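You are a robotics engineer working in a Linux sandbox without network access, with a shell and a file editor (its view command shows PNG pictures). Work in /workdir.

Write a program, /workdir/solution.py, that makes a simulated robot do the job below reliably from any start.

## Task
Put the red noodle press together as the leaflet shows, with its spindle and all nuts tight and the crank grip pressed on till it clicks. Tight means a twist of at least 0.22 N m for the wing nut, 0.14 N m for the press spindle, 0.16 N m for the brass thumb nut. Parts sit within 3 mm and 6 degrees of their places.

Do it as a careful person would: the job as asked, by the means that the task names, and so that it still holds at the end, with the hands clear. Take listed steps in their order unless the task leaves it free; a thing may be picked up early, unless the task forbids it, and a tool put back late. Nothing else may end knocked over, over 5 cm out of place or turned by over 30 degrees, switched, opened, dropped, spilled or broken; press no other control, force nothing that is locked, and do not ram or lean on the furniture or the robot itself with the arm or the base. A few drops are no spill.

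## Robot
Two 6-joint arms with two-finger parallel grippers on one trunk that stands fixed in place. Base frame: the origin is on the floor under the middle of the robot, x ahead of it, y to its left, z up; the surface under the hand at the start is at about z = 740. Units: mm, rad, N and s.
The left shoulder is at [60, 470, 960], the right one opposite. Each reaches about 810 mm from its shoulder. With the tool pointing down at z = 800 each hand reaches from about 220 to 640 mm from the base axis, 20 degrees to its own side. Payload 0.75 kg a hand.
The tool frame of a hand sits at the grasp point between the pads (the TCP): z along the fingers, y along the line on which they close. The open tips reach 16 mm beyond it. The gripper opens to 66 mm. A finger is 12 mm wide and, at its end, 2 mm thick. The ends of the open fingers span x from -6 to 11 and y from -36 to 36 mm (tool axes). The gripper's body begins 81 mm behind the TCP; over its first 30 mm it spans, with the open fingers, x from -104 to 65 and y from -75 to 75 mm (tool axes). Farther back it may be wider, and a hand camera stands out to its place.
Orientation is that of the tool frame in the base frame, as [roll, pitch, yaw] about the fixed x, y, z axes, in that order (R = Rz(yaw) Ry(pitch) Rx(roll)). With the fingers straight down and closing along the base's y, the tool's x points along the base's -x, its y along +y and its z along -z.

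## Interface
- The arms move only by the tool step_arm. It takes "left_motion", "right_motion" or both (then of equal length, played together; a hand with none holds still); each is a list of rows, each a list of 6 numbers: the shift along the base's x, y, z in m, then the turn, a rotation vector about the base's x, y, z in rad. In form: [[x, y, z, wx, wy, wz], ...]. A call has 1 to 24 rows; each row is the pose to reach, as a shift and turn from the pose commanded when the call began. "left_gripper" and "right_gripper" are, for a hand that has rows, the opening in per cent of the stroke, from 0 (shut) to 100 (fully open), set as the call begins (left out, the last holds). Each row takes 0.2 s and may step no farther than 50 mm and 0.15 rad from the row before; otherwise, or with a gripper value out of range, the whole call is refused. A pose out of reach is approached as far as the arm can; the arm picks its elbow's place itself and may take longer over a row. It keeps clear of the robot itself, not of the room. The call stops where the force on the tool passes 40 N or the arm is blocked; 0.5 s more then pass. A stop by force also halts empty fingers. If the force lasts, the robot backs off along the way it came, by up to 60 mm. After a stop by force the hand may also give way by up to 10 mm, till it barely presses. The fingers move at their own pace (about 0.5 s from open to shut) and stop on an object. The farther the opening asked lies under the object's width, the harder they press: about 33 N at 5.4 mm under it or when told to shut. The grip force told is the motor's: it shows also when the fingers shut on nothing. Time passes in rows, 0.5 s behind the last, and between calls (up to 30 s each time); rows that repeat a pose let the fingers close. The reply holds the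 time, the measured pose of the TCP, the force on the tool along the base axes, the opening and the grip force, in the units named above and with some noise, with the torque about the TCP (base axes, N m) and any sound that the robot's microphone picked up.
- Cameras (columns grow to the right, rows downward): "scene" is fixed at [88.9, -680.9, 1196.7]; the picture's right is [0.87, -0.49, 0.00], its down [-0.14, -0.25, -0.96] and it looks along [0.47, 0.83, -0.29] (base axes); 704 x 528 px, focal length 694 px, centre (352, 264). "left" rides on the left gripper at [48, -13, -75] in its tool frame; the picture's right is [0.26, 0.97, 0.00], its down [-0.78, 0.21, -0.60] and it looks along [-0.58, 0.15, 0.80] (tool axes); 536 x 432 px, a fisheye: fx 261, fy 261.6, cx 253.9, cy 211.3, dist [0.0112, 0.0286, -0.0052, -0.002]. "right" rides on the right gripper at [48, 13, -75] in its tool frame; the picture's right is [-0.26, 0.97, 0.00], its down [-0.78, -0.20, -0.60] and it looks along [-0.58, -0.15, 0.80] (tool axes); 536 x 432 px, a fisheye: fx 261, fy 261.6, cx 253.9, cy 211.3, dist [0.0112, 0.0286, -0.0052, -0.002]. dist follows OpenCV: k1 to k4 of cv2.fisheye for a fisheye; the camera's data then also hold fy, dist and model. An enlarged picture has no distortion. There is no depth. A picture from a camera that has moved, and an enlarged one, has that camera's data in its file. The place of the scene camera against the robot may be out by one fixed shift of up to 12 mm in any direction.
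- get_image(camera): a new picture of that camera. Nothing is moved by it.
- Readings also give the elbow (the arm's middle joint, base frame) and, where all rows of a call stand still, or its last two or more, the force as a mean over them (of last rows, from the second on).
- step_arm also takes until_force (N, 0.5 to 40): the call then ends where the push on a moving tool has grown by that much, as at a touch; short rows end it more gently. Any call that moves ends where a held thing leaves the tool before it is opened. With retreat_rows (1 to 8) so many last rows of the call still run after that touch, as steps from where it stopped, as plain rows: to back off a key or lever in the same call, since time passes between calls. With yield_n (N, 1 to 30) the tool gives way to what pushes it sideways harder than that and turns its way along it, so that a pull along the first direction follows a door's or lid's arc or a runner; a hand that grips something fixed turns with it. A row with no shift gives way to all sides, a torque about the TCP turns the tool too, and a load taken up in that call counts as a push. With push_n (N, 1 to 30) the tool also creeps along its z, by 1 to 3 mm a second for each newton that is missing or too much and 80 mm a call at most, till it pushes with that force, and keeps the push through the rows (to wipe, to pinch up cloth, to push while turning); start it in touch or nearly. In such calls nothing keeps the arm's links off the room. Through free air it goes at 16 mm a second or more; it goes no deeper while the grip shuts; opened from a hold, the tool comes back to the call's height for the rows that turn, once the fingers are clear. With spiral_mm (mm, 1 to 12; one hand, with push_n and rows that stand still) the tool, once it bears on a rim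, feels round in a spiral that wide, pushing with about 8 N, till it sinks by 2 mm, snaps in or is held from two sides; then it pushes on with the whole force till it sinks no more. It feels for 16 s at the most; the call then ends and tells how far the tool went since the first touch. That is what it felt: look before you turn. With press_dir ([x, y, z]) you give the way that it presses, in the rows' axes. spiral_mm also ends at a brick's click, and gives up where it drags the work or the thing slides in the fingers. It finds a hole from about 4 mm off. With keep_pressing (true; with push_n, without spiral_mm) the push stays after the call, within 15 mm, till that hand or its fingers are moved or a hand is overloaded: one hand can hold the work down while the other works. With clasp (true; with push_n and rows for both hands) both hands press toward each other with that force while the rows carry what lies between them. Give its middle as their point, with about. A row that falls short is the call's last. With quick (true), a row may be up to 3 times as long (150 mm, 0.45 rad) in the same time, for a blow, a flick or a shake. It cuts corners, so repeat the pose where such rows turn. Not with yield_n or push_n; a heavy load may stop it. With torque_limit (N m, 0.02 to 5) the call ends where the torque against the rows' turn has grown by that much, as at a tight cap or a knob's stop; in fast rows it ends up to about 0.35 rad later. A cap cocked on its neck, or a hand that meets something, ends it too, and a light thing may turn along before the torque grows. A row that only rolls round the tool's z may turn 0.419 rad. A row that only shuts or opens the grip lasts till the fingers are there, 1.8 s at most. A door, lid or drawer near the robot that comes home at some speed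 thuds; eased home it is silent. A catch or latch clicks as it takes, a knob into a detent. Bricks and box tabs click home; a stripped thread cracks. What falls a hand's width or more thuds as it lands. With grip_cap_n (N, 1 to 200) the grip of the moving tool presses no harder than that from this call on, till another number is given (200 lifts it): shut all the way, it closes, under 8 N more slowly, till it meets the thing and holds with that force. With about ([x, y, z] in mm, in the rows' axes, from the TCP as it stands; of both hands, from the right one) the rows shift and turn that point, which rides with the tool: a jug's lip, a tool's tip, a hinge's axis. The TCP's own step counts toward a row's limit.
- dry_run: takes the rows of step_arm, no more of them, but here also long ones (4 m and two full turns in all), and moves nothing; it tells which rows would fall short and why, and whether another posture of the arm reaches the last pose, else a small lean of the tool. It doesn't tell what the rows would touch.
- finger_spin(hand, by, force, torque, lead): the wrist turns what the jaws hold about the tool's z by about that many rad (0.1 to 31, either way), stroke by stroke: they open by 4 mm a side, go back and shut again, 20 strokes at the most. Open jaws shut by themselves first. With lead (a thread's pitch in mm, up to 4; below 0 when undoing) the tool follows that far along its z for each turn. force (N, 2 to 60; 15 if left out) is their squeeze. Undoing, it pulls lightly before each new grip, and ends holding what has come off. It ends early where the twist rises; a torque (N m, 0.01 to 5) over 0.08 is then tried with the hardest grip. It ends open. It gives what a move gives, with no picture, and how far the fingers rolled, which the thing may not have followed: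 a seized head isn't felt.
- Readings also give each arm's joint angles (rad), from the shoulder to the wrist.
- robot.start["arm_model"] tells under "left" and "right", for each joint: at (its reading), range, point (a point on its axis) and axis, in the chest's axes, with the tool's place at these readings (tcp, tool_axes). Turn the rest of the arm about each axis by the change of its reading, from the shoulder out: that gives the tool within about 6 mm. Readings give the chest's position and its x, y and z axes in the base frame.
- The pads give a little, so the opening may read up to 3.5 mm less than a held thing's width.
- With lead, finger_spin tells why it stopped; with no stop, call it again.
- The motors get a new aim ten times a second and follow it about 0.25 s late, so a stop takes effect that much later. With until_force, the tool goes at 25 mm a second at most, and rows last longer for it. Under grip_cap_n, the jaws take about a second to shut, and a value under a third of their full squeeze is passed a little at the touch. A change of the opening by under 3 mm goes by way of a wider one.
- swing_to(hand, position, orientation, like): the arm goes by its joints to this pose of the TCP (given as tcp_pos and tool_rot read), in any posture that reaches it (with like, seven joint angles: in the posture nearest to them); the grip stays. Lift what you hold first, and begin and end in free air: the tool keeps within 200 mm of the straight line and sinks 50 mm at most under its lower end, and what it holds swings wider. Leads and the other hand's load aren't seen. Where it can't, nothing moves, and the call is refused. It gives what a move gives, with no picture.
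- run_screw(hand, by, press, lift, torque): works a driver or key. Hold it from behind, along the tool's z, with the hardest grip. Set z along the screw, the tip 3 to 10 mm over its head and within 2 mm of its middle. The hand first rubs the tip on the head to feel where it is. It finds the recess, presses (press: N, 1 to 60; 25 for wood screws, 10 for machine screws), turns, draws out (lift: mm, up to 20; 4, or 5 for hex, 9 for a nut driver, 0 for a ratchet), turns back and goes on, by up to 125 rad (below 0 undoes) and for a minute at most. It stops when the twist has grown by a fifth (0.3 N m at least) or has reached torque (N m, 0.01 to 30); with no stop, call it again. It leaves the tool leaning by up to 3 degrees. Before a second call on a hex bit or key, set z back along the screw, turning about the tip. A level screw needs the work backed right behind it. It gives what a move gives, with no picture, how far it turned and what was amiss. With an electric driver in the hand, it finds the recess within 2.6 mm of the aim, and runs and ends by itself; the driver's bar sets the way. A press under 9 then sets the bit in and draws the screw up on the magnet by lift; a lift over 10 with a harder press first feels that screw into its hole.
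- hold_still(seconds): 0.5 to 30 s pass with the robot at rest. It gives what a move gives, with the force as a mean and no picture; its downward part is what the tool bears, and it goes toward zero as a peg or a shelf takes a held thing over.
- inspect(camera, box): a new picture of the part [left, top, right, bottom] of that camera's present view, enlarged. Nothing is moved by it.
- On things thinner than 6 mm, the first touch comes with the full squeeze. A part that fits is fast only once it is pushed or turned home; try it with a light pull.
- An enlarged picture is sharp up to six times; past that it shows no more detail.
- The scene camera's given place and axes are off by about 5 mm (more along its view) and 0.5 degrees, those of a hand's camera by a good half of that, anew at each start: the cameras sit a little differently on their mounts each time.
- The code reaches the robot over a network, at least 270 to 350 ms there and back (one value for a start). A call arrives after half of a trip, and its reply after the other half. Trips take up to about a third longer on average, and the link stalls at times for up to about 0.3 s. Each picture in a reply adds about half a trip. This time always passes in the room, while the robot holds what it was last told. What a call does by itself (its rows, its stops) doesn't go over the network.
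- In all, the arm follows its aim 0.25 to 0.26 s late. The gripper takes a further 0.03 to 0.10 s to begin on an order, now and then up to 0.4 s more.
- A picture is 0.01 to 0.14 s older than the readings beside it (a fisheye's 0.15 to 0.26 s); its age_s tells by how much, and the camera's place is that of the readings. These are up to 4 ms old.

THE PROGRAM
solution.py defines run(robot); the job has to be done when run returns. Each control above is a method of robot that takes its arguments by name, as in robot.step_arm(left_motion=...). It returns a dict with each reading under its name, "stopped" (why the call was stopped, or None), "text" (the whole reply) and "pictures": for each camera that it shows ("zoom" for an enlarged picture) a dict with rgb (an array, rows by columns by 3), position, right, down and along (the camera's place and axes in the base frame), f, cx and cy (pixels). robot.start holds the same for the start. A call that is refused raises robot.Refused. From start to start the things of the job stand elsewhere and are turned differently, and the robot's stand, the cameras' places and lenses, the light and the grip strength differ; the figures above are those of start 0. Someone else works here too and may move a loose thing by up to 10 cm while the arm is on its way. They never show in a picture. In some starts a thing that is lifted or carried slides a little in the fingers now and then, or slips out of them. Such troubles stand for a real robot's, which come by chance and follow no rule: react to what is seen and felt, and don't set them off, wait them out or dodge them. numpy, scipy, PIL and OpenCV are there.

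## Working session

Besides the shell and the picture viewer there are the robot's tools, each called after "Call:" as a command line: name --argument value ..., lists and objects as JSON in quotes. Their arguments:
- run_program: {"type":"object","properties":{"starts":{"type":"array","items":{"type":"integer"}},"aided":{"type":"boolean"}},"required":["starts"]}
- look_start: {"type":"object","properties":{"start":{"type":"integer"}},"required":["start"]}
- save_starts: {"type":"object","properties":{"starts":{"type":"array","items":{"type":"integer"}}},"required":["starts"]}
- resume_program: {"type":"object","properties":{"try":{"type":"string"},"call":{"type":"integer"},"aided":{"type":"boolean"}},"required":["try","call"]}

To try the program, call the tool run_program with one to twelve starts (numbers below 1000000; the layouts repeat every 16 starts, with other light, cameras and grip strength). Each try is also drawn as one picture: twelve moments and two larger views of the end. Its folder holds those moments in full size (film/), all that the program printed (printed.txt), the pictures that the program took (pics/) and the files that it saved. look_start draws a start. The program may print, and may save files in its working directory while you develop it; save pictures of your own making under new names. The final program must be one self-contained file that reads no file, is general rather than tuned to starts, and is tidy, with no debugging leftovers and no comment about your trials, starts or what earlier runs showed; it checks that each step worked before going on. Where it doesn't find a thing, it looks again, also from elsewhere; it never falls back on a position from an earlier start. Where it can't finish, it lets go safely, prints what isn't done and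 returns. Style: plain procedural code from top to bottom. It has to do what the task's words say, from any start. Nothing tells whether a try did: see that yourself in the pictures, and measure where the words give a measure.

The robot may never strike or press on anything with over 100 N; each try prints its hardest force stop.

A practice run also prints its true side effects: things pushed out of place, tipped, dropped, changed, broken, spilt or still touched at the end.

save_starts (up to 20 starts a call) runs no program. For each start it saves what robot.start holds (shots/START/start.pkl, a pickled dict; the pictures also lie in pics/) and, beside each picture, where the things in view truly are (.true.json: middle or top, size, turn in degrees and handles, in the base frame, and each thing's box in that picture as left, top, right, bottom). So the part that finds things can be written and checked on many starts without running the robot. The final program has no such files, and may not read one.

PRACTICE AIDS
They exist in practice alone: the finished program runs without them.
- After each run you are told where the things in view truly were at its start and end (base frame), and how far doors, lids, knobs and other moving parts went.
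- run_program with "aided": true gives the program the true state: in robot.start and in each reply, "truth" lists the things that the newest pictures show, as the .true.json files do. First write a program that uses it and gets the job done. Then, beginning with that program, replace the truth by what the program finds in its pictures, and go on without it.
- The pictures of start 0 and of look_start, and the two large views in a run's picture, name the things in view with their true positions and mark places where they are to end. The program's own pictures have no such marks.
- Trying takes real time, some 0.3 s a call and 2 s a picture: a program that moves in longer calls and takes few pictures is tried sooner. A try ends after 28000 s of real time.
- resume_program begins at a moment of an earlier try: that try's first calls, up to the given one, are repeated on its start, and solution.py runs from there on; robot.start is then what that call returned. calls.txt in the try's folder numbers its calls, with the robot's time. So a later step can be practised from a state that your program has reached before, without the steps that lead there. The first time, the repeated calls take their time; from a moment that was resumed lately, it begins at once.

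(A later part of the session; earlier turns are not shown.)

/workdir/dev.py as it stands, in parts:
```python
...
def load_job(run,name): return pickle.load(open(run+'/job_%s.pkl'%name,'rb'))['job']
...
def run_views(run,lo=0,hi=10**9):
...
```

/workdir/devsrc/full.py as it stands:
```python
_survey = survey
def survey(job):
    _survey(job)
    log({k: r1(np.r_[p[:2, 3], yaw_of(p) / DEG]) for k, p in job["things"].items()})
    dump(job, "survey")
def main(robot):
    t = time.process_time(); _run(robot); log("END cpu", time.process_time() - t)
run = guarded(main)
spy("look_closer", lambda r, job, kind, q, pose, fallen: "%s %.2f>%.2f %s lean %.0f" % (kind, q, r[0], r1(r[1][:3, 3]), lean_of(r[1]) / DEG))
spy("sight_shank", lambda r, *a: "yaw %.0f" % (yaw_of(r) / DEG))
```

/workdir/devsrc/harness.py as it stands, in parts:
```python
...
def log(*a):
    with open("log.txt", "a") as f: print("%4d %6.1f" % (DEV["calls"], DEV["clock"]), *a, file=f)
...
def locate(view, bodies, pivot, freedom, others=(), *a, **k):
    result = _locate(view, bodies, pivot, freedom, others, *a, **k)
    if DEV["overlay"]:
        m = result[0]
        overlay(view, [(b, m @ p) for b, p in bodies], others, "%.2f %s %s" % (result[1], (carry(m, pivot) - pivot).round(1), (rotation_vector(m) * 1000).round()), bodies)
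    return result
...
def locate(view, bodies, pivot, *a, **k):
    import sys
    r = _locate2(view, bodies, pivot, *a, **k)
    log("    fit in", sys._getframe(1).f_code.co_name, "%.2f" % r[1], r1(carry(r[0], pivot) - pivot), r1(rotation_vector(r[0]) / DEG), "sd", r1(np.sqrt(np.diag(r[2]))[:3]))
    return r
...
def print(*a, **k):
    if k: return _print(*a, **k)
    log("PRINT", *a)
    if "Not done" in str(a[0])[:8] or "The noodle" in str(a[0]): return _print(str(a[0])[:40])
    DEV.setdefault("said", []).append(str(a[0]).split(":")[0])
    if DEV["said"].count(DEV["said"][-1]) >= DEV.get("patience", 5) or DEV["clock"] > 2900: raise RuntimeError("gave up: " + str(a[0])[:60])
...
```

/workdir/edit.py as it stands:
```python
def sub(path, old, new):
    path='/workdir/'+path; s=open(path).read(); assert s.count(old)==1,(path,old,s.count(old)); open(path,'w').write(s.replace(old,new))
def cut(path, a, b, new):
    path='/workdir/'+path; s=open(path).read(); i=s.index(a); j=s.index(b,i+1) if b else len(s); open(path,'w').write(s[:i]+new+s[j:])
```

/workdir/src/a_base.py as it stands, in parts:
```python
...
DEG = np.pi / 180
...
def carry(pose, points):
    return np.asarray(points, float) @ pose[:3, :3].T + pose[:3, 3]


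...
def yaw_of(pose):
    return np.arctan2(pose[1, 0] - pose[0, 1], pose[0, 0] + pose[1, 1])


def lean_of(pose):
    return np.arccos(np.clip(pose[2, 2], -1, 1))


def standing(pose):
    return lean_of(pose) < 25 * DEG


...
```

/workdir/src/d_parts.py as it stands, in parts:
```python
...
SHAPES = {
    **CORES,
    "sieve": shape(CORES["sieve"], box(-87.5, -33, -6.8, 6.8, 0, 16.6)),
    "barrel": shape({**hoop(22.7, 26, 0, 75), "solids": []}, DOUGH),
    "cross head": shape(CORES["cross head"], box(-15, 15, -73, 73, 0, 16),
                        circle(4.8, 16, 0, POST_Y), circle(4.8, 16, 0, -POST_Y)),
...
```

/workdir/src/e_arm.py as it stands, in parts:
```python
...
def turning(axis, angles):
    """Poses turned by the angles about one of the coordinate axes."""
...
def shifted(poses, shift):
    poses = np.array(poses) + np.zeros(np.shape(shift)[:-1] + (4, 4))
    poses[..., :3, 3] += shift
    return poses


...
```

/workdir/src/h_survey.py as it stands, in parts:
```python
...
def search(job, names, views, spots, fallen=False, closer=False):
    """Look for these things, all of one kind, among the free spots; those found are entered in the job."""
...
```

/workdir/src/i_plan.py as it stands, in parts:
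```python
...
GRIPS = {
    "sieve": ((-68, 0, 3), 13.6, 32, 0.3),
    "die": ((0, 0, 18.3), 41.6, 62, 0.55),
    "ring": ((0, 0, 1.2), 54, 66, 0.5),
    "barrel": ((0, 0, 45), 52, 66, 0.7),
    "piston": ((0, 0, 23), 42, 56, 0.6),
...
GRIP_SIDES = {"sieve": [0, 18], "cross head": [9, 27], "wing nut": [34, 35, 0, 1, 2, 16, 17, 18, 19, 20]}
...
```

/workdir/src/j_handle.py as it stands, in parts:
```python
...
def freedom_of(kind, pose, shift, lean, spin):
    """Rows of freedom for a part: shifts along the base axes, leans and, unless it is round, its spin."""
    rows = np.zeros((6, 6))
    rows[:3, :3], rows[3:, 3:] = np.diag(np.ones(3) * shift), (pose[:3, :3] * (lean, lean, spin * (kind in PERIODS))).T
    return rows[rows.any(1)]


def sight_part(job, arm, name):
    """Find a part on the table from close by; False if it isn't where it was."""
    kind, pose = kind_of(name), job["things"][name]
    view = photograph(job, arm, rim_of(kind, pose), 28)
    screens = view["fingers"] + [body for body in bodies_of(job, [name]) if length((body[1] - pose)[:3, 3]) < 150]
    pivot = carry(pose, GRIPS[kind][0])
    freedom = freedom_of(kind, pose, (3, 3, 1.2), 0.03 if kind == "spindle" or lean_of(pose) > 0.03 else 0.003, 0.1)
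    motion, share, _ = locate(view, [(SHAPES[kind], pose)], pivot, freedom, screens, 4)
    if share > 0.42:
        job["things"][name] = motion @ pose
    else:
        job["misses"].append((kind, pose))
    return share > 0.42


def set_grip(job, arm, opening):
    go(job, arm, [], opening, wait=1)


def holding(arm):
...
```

```bash
cd /workdir && python3 - <<'E'
import re,glob,collections
d=collections.defaultdict(list)
for f in sorted(glob.glob('runs/02[78]_start*/log.txt')):
    name=None
    for l in open(f):
        m=re.search(r'TAKE (\D+?) ?\d? cost',l)
        if m: name=m.group(1).strip()
        m=re.search(r'fit in sight_part ([\d.]+) \[(.*?)\] \[(.*?)\]',l)
        if m: d[name].append((float(m.group(1)),f[5:-8],l.split()[0],m.group(2),m.group(3)))
for k,v in d.items():
    v.sort(); print(k,len(v),'median',v[len(v)//2][0])
    for x in v:
        if x[0]<0.53: print('    ',x)
E
grep -n "def locate" -A22 src/c_fit.py
```

```text
sieve 40 median 0.66
     (0.25, '028_start109', '816', '0.0, 4.7, -0.2', '-0.0, -0.0, 2.0')
     (0.34, '028_start99', '471', '-5.8, -0.7, -1.5', '-0.0, 0.0, -0.1')
     (0.36, '028_start99', '551', '-7.0, -0.7, -1.3', '-0.0, 0.0, -0.5')
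     (0.37, '028_start99', '311', '-5.6, -0.7, -1.8', '-0.0, 0.0, -0.1')
     (0.37, '028_start99', '391', '-6.3, -0.9, -1.6', '-0.0, 0.0, -0.5')
     (0.38, '028_start99', '151', '-6.7, -0.8, -1.3', '-0.0, 0.0, -0.5')
     (0.38, '028_start99', '235', '-6.0, -0.9, -1.5', '0.0, 0.0, -0.6')
     (0.46, '028_start102', '45', '5.1, -0.6, -0.8', '-0.0, 0.1, 5.6')
die 30 median 0.62
     (0.09, '028_start97', '119', '4.8, 2.3, 0.3', '-0.3, 0.5, 0.7')
     (0.33, '027_start91', '149', '-2.1, 1.3, -0.2', '-0.0, 0.0, 0.0')
     (0.36, '027_start91', '84', '-1.8, 2.1, -0.5', '0.0, -0.0, 0.0')
     (0.37, '027_start91', '112', '-0.9, 0.3, -0.0', '0.1, -0.1, 0.0')
ring 23 median 0.6
     (0.07, '027_start95', '73', '-7.5, -0.3, -0.8', '-0.0, 0.0, 0.0')
barrel 24 median 0.6
     (0.19, '028_start101', '624', '-0.5, 7.3, -0.5', '-0.2, 0.0, -0.2')
     (0.2, '028_start101', '682', '1.0, 7.7, -0.4', '-0.4, 0.0, 0.3')
piston 16 median 0.76
cross head 18 median 0.75
wing nut 34 median 0.52
     (0.01, '027_start87', '306', '-3.0, -0.2, -0.1', '-0.0, -0.0, -0.4')
     (0.05, '028_start97', '244', '-2.3, -2.9, -0.3', '0.0, 0.0, 1.2')
     (0.41, '028_start109', '221', '-1.6, 0.2, -0.1', '-0.0, 0.0, -0.5')
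     (0.47, '027_start94', '160', '0.7, -0.5, -0.2', '0.0, 0.0, -1.4')
     (0.48, '028_start101', '37', '-0.7, -0.9, -0.3', '0.0, 0.0, -1.1')
     (0.49, '027_start93', '270', '-0.7, -0.3, -0.5', '-0.0, 0.0, 11.2')
     (0.49, '028_start100', '352', '0.3, -2.4, 0.1', '-0.0, -0.0, -0.2')
     (0.49, '028_start102', '312', '0.6, -1.7, 1.2', '0.0, 0.0, 0.3')
     (0.49, '028_start97', '267', '-0.2, 0.8, -0.2', '-0.0, -0.0, 0.7')
     (0.5, '027_start93', '167', '-1.2, 1.0, -0.4', '-0.0, -0.0, -0.3')
     (0.5, '028_start107', '209', '-0.7, -0.5, 0.2', '-0.0, 0.0, -2.2')
     (0.51, '027_start89', '288', '1.1, 2.2, 0.2', '0.0, -0.0, -0.9')
     (0.51, '028_start100', '182', '1.8, 1.4, -0.0', '0.0, -0.0, -0.8')
     (0.51, '028_start102', '439', '0.1, -1.1, 0.5', '-0.0, -0.0, 1.3')
     (0.51, '028_start111', '504', '2.3, -0.2, 0.7', '0.0, -0.0, -0.7')
     (0.52, '027_start82', '161', '-0.1, -1.6, 0.5', '-0.0, -0.0, 11.7')
     (0.52, '027_start84', '590', '-1.8, 0.4, -0.4', '-0.0, 0.0, -1.5')
     (0.52, '027_start89', '212', '-0.1, 2.0, -0.5', '0.0, 0.0, -1.6')
     (0.52, '027_start94', '175', '-2.6, -1.0, 0.4', '-0.0, 0.0, 0.9')
spindle 27 median 0.65
wheel 19 median 0.63
thumb nut 13 median 0.66
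crank grip 13 median 0.66
     (0.52, '028_start97', '834', '-0.1, 0.3, 0.9', '-0.0, 0.0, 0.0')
160:def locate(view, bodies, pivot, freedom, others=(), tries=3):
161-    """Like fit, but first searches the whole range that the freedom allows."""
162-    points, tangents = visible_edges(view, bodies, others, count=160)
163-    if len(points) < 12:
164-        return np.eye(4), 0.0, freedom.T @ freedom
165-    pixels, normals = image_normals(view, points, tangents)
166-    flow = np.stack([project(view, carry(about(pivot, *np.split(1e-3 * row, 2)), points)) - pixels
167-                     for row in freedom]) * 1e3
168-    modes, spread, _ = np.linalg.svd((flow * normals).sum(2) / np.sqrt(len(points)), full_matrices=False)
169-    for shrink in (2, 3, 4, 6, 8, 12):
170-        halves = np.floor(2.5 * spread / (0.8 * shrink)).astype(int)
171-        if np.prod(2 * halves + 1.0) < 25000:
172-            break
173-    grid = np.stack(np.meshgrid(*[np.arange(-n, n + 1) * 0.8 * shrink / (s + 1e-9)
174-                                  for n, s in zip(halves, spread)]), -1).reshape(-1, len(spread))
175-    grid = grid[length(grid) < 3.2]
176-    moved = pixels + np.tensordot(grid @ modes.T, flow, 1)
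177-    scores = edge_scores(view, moved, normals, shrink) - 0.004 * length(grid) ** 2
178-    results = []
179-    for _ in range(tries):
180-        best = scores.argmax()
181-        if np.isinf(scores[best]):
182-            break
```

```bash
cd /workdir && python3 - <<'E'
from edit import *
sub('src/j_handle.py','''    pivot = carry(pose, GRIPS[kind][0])
    freedom = freedom_of(kind, pose, (3, 3, 1.2), 0.03 if kind == "spindle" or lean_of(pose) > 0.03 else 0.003, 0.1)
    motion, share, _ = locate(view, [(SHAPES[kind], pose)], pivot, freedom, screens, 4)
    if share > 0.42:
        job["things"][name] = motion @ pose
    else:
''','''    freedom = freedom_of(kind, pose, (3, 3, 1.2), 0.03 if kind == "spindle" or lean_of(pose) > 0.03 else 0.003, 0.1)
    share, found = 0, pose
    for spin in (0, 0.3, -0.3)[:3 if kind in GRIP_SIDES and standing(pose) else 1]:
        trial = shifted(pose @ turning(2, spin), (found - pose)[:3, 3])
        motion, fitting, _ = locate(view, [(SHAPES[kind], trial)], carry(trial, GRIPS[kind][0]), freedom, screens, 4)
        if fitting > share:
            share, found = fitting, motion @ trial
        if share > 0.55:
            break
    if share > 0.42:
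        job["things"][name] = found
    else:
''')
E
cat dev.py | head -80; cat devsrc/harness.py 2>/dev/null | head -120; cat build.sh
```

```text
import pickle,glob,json,sys,time
for f in sorted(glob.glob('/workdir/src/[a-y]_*.py')): exec(compile(open(f).read(),f,'exec'))
np.set_printoptions(suppress=True,linewidth=200,precision=2)
def draw(view,bodies,others=(),im=None,col=(0,255,0),scale=2,gamma=0.8):
    if im is None: im=cv2.resize((255*(view['rgb'][:,:,::-1]/255.)**gamma).astype(np.uint8),None,fx=scale,fy=scale,interpolation=cv2.INTER_CUBIC)
    if bodies:
        P,T=visible_edges(view,bodies,others,count=700)
        for u in (project(view,P)+0.5)*scale-0.5: cv2.circle(im,tuple(int(round(a*4)) for a in u),3,col,-1,cv2.LINE_AA,2)
    return im
def sheet(ims,cols,path='/tmp/a.png',width=1600):
    h=max(i.shape[0] for i in ims); w=max(i.shape[1] for i in ims); W=np.zeros((h*((len(ims)+cols-1)//cols),w*cols,3),np.uint8)
    for k,i in enumerate(ims): W[k//cols*h:k//cols*h+i.shape[0],k%cols*w:k%cols*w+i.shape[1]]=i
    if W.shape[1]>width: W=cv2.resize(W,None,fx=width/W.shape[1],fy=width/W.shape[1],interpolation=cv2.INTER_AREA)
    cv2.imwrite(path,W)
def loadpic(p):
    c=json.load(open(p[:-4]+'.json')); c={k:(np.array(v) if isinstance(v,list) else v) for k,v in c.items()}; c['rgb']=cv2.imread(p)[:,:,::-1].copy(); return prepare(c)
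def load_views(run):
    t=pickle.load(open(run+'/trace.pkl','rb')); files=[f for f in sorted(glob.glob(run+'/pics/*.png'),key=lambda f:int(f.split('/')[-1].split('_')[0])) if '/000_' not in f]
    vs=[v for v in t['views'] if v['call']>0 and not (abs(v['f']-694)<25 and 'hand' not in v and v['cx']==352)]
    assert len(vs)==len(files),(len(vs),len(files))
    out=[]
    for v,f in zip(vs,files):
        v=dict(v); v['rgb']=cv2.imread(f)[:,:,::-1].copy(); v['tone']=cv2.GaussianBlur(v['rgb'].astype(np.float32)+25,(0,0),0.9); v['file']=f; out.append(v)
    return out
def load_job(run,name): return pickle.load(open(run+'/job_%s.pkl'%name,'rb'))['job']
def truth_of(start):
    T={}
    for f in glob.glob('/workdir/shots/%d/pics/*.true.json'%(start%16)):
        for t in json.load(open(f))['things']: T[(t['name'],tuple(t['centre']))]=t
    out={}
    for t in T.values():
        k=[k for k in ('sieve','noodle die','ring','barrel','piston','cross head','wing nut','spindle','wheel','thumb nut','crank grip','tub') if k in t['name']]
        if not k: continue
        k=k[0].replace('noodle ',''); out.setdefault(k,[]).append(t)
    return out
def true_job(start):
    job=load_job('/workdir/runs/008_start17','cal'); tr=truth_of(start); T=job['things']={}
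    for arm in job['arms'].values(): arm['offsets']=np.zeros(6)
    sp=tr['spindle'][0]['centre']; T['stand']=upright(sp[0]+60.5,sp[1]+195.2,TABLE); T['block']=upright(sp[0],sp[1],TABLE)
    for k,l in tr.items():
        for i,t in enumerate(l):
            if k=='tub': continue
            yaw=(t['yaw']+(90 if k in('sieve','cross head') else 0))*DEG
            T[k+(' %d'%(i+1) if k=='wing nut' else '')]=upright(*t['centre'][:2],TABLE+4*(k=='spindle'),yaw)@frame((26.5*(k=='sieve'),0,0))
    for i,(x,y) in enumerate([(x,y) for x in(-180,-85,10) for y in (-304,-392)]): T['tub %d'%i]=T['stand']@frame((x,y,0))
    job['headroom']=40
    return job
def run_views(run,lo=0,hi=10**9):
    "views of a (resumed) run, by call number"
    t=pickle.load(open(run+'/trace.pkl','rb')); out={}
    files=[f for f in sorted(glob.glob(run+'/pics/*.json'),key=lambda f:int(f.split('/')[-1].split('_')[0])) if '/000_' not in f and 'scene' not in f and 'true' not in f]
    meta=[json.load(open(f)) for f in files]; k=0
    for v in [v for v in t['views'] if v['call']>0 and 'hand' in v]:
        while not (abs(meta[k]['f']-v['f'])<0.2 and abs(meta[k]['cx']-v['cx'])<0.2 and length(np.array(meta[k]['position'])-v['position'])<0.3): k+=1
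        f=files[k][:-5]+'.png'; k+=1
        if lo<=v['call']<=hi:
            v=dict(v); v['rgb']=cv2.imread(f)[:,:,::-1].copy(); v['tone']=cv2.GaussianBlur(v['rgb'].astype(np.float32)+25,(0,0),0.9); v['file']=f; out[v['call']]=v
    return out
def refine(make,params,items,steps,rounds=2,free=(1,1,1,0.01,0.01,0.05),pivot=(0,0,0)):
    "items: [view,pose,screens]; coordinate search on the shape's numbers"
    def score(p,keep=False):
        body=make(**p); tot=[]
        for it in items:
            m,s,_=fit(it[0],[(body,it[1])],carry(it[1],pivot),np.diag(free),it[2],(8,4,3)); tot.append(s)
            if keep: it[1]=m@it[1]
        return np.mean(tot) if not keep else np.round(tot,2)
    print('start',score(params,True))
    for r in range(rounds):
        for k,st in steps.items():
            c=[(score({**params,k:params[k]+d*st/(1+r)}),params[k]+d*st/(1+r)) for d in (-2,-1,0,1,2)]
            params[k]=round(max(c)[1],2); score(params,True)
        print(params,score(params,True),flush=True)
    return make(**params)


# ================================================================ DEV HARNESS
import pickle, time, traceback, os
np.set_printoptions(suppress=True, linewidth=220, precision=2)
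DEV = {"calls": 0, "views": [], "clock": 0, "shots": 0, "truth": None, "readings": [], "overlay": True}
def log(*a):
    with open("log.txt", "a") as f: print("%4d %6.1f" % (DEV["calls"], DEV["clock"]), *a, file=f)
class Tap:
    def __init__(self, robot): self.robot, self.start, self.Refused = robot, robot.start, robot.Refused
    def __getattr__(self, name):
        def call(**k):
            DEV["calls"] += 1
            r = getattr(self.robot, name)(**k)
            DEV["clock"] = r.get("clock", DEV["clock"])
            if r.get("truth"): DEV["truth"] = r["truth"]
            if name not in ("inspect", "get_image", "dry_run"):
                DEV["readings"].append((DEV["calls"], name, k, {a: b for a, b in r.items() if a not in ("pictures", "truth")}))
                if r.get("stopped"): log("STOPPED", r["stopped"])
                for key in r:
                    if "sound" in key or "hear" in key: log("SOUND", key, r[key])
            return r
        return call
def overlay(view, bodies, others=(), label="", before=None):
    im = np.ascontiguousarray((255 * (view["rgb"][:, :, ::-1] / 255.) ** 0.8).astype(np.uint8))
    s = 1.5
    im = cv2.resize(im, None, fx=s, fy=s, interpolation=cv2.INTER_CUBIC)
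    for bs, col, n in ((before, (0, 0, 255), 150), (bodies, (0, 255, 0), 350)):
        if bs:
            P, T = visible_edges(view, bs, others, count=n)
            for u in (project(view, P) + 0.5) * s - 0.5: cv2.circle(im, tuple(int(round(a * 4)) for a in u), 3, col, -1, cv2.LINE_AA, 2)
    cv2.putText(im, "%d %s" % (view.get("call", 0), label), (5, 22), 0, 0.7, (255, 255, 0), 2)
    os.makedirs("fits", exist_ok=True)
    DEV["shots"] += 1
    cv2.imwrite("fits/%04d_%03d.jpg" % (view.get("call", 0), DEV["shots"] % 1000), im, [1, 85])
_prepare = prepare
def prepare(picture):
    view = _prepare(picture); view["call"] = DEV["calls"]; DEV["views"].append(view)
    if len(DEV["views"]) > 8: DEV["views"][-8] = slim(DEV["views"][-8])
    return view
def slim(view): return {k: v for k, v in view.items() if k not in ("rgb", "tone") and not isinstance(k, tuple)}
_locate = locate
def locate(view, bodies, pivot, freedom, others=(), *a, **k):
    result = _locate(view, bodies, pivot, freedom, others, *a, **k)
    if DEV["overlay"]:
        m = result[0]
        overlay(view, [(b, m @ p) for b, p in bodies], others, "%.2f %s %s" % (result[1], (carry(m, pivot) - pivot).round(1), (rotation_vector(m) * 1000).round()), bodies)
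    return result
def dump(job, name):
    DEV["views"][:] = [slim(v) for v in DEV["views"]]
    state = {k: v for k, v in job.items() if k not in ("robot", "views")}
    pickle.dump({"job": state, "calls": DEV["calls"]}, open("job_%s.pkl" % name, "wb"))
    pickle.dump({"views": DEV["views"], "readings": DEV["readings"]}, open("trace.pkl", "wb"))
    log("== saved", name, "at call", DEV["calls"])
def restore(robot, path):
    saved = pickle.load(open(path, "rb"))
    job = saved["job"]; job["robot"] = robot; DEV["calls"] = saved["calls"]
    job.setdefault("chance", np.random.default_rng(0)); job.setdefault("cleared", []); job.setdefault("misses", []); job.setdefault("touched", set())
    for arm in job["arms"].values(): arm.setdefault("sightings", [])
    return job
def guarded(main):
    def run(robot):
        DEV["truth"] = robot.start.get("truth")
        try: main(Tap(robot))
        except Exception:
            log(traceback.format_exc()); _print(traceback.format_exc()[-100:])
        pickle.dump({"views": [slim(v) for v in DEV["views"]], "readings": DEV["readings"]}, open("trace.pkl", "wb"))
    return run

def spy(name, show):
    inner = globals()[name]
    def outer(*a, **k):
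        result = inner(*a, **k)
        try: log(" ", name, show(result, *a, **k))
        except Exception as e: log("spy error", name, repr(e))
        return result
    globals()[name] = outer
def r1(x): return np.round(np.asarray(x, float), 1).tolist()
def pose6(p): return "%s %s" % (r1(p[:3, 3]), r1(rotation_vector(p) / DEG))
spy("settle", lambda r, job, arm, pose, within, *a: "miss %.2f/%.1f F%s" % (length((tool_now(arm) - pose)[:3, 3]), within, r1(arm["force"])))
spy("lower", lambda r, job, arm, goal, a, b: "%.1f>%.1f behind %.1f side %s F%s" % (a, b, r, r1((tool_now(arm) @ arm["load"][1] - goal @ arm["load"][1])[:2, 3]), r1(arm["force"])))
spy("feel_round", lambda r, job, arm, goal, a, b: "r%.1f behind %.1f side %s F%s" % (b, r, r1((tool_now(arm) @ arm["load"][1] - goal @ arm["load"][1])[:2, 3]), r1(arm["force"])))
spy("set_grip", lambda r, job, arm, o: "%s -> %s" % (o, arm["opening"]))
spy("sight_seated", lambda r, job, arm, name: "%s %s %s lean %.1f yaw %.1f %s" % (name, r, r1((job["things"][name] - seat_of(job, name))[:3, 3]), lean_of(job["things"][name]) / DEG, yaw_of(inverse(seat_of(job, name)) @ job["things"][name]) / DEG, truth_now(job, kind_of(name))))
_take = take
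def take(job, r):
    log("TAKE %s cost %.1f %s z%s at %s to %s %s" % (r["name"], r["cost"], r["arm"]["hand"], r1((job["things"][r["name"]] @ r["grip"])[:3, 2]), pose6(job["things"][r["name"]]), pose6(r["pose"]), r["final"]))
    return _take(job, r)
spy("follow", lambda r, job, arm, name, shift: "%s shift %s now %s cost %.1f" % (name, r1(shift), pose6(job["things"][name]), taking_cost(job, name)))
spy("find_again", lambda r, job, name: "%s %s" % (name, pose6(job["things"][name]) if name in job["things"] else None))
_locate2 = locate
def locate(view, bodies, pivot, *a, **k):
    import sys
    r = _locate2(view, bodies, pivot, *a, **k)
    log("    fit in", sys._getframe(1).f_code.co_name, "%.2f" % r[1], r1(carry(r[0], pivot) - pivot), r1(rotation_vector(r[0]) / DEG), "sd", r1(np.sqrt(np.diag(r[2]))[:3]))
    return r
def show_truth(word):
    for t in DEV["truth"] or []:
        if word in t["name"]: log("    TRUTH", t["name"], t["centre"], t["yaw"], t["tilt"], t["foot_top_z"])
def truth_now(job, word):
    if DEV["truth"] is None: return ""
    job["robot"].get_image(camera="scene")
    return [(t["foot_top_z"][0], t["yaw"], t["tilt"]) for t in DEV["truth"] if word in t["name"] and t["centre"][2] > 850]
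spy("turn", lambda r, job, arm, kind, start, axis, angle, *a: "%.0f F%s Mz%.2f w%.1f dz%.1f %s" % (angle / DEG, r1(arm["force"]), arm["moment"][2], arm["opening"], (tool_now(arm) - r)[2, 3], truth_now(job, kind) if DEV.get("turns") and angle > 0.2 else ""))
spy("sight_on_thread", lambda r, job, arm, name, pose: "%s yaw %.0f" % (r1((r - seat_of(job, name))[:3, 3]), yaw_of(r) / DEG))
spy("stroke_ranges", lambda r, *a: {k: r1(np.array(v) / DEG) for k, v in r.items()})
_add_part = add_part
def add_part(job, name):
    _add_part(job, name)
    dump(job, name.replace(" ", ""))
def go_on(robot, job):
    g = globals(); g["start_job"] = lambda robot: job; g["survey"] = lambda job: None
    _run(robot)
_run = run
_print = print
def print(*a, **k):
    if k: return _print(*a, **k)
    log("PRINT", *a)
    if "Not done" in str(a[0])[:8] or "The noodle" in str(a[0]): return _print(str(a[0])[:40])
    DEV.setdefault("said", []).append(str(a[0]).split(":")[0])
#!/bin/bash
# ./build.sh            -> final solution.py
# ./build.sh devmain.py -> solution.py with the logging harness and that main
cd /workdir
if [ -z "$1" ]; then cat src/[a-y]_*.py > solution.py; else cat src/[a-y]_*.py devsrc/harness.py "$1" > solution.py; fi
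python3 -c "import ast;ast.parse(open('solution.py').read())" && wc -l solution.py
```

```bash
cd /workdir && python3 - <<'E'
exec(open('dev.py').read())
run='runs/028_start102'
job=load_job(run,'survey'); V=run_views(run,44,46); print(V.keys())
view=V[45]
def photograph(*a,**k): return view
t=time.time(); print(sight_part(job,job['arms']['left'],'sieve'), job['things']['sieve'][:3,3], yaw_of(job['things']['sieve'])/DEG, time.time()-t)
E
./build.sh devsrc/full.py; python3 - < lint.py; grep -n "DEV\[.said.\]\|said" devsrc/harness.py | cut -c1-220; tail -5 devsrc/harness.py | cut -c1-220
```

```text
dict_keys([45])
True [349.66  80.24 738.86] 70.76477722339013 0.4065864086151123
2434 solution.py
unused ['restore', 'show_truth', 'go_on']
longest line 278
120:    DEV.setdefault("said", []).append(str(a[0]).split(":")[0])
121:    if DEV["said"].count(DEV["said"][-1]) >= DEV.get("patience", 5) or DEV["clock"] > 2900: raise RuntimeError("gave up: " + str(a[0])[:60])
_find_again = find_again
def find_again(job, name):
    DEV["examine"] = kind_of(name)
    try: return _find_again(job, name)
    finally: DEV["examine"] = None
```

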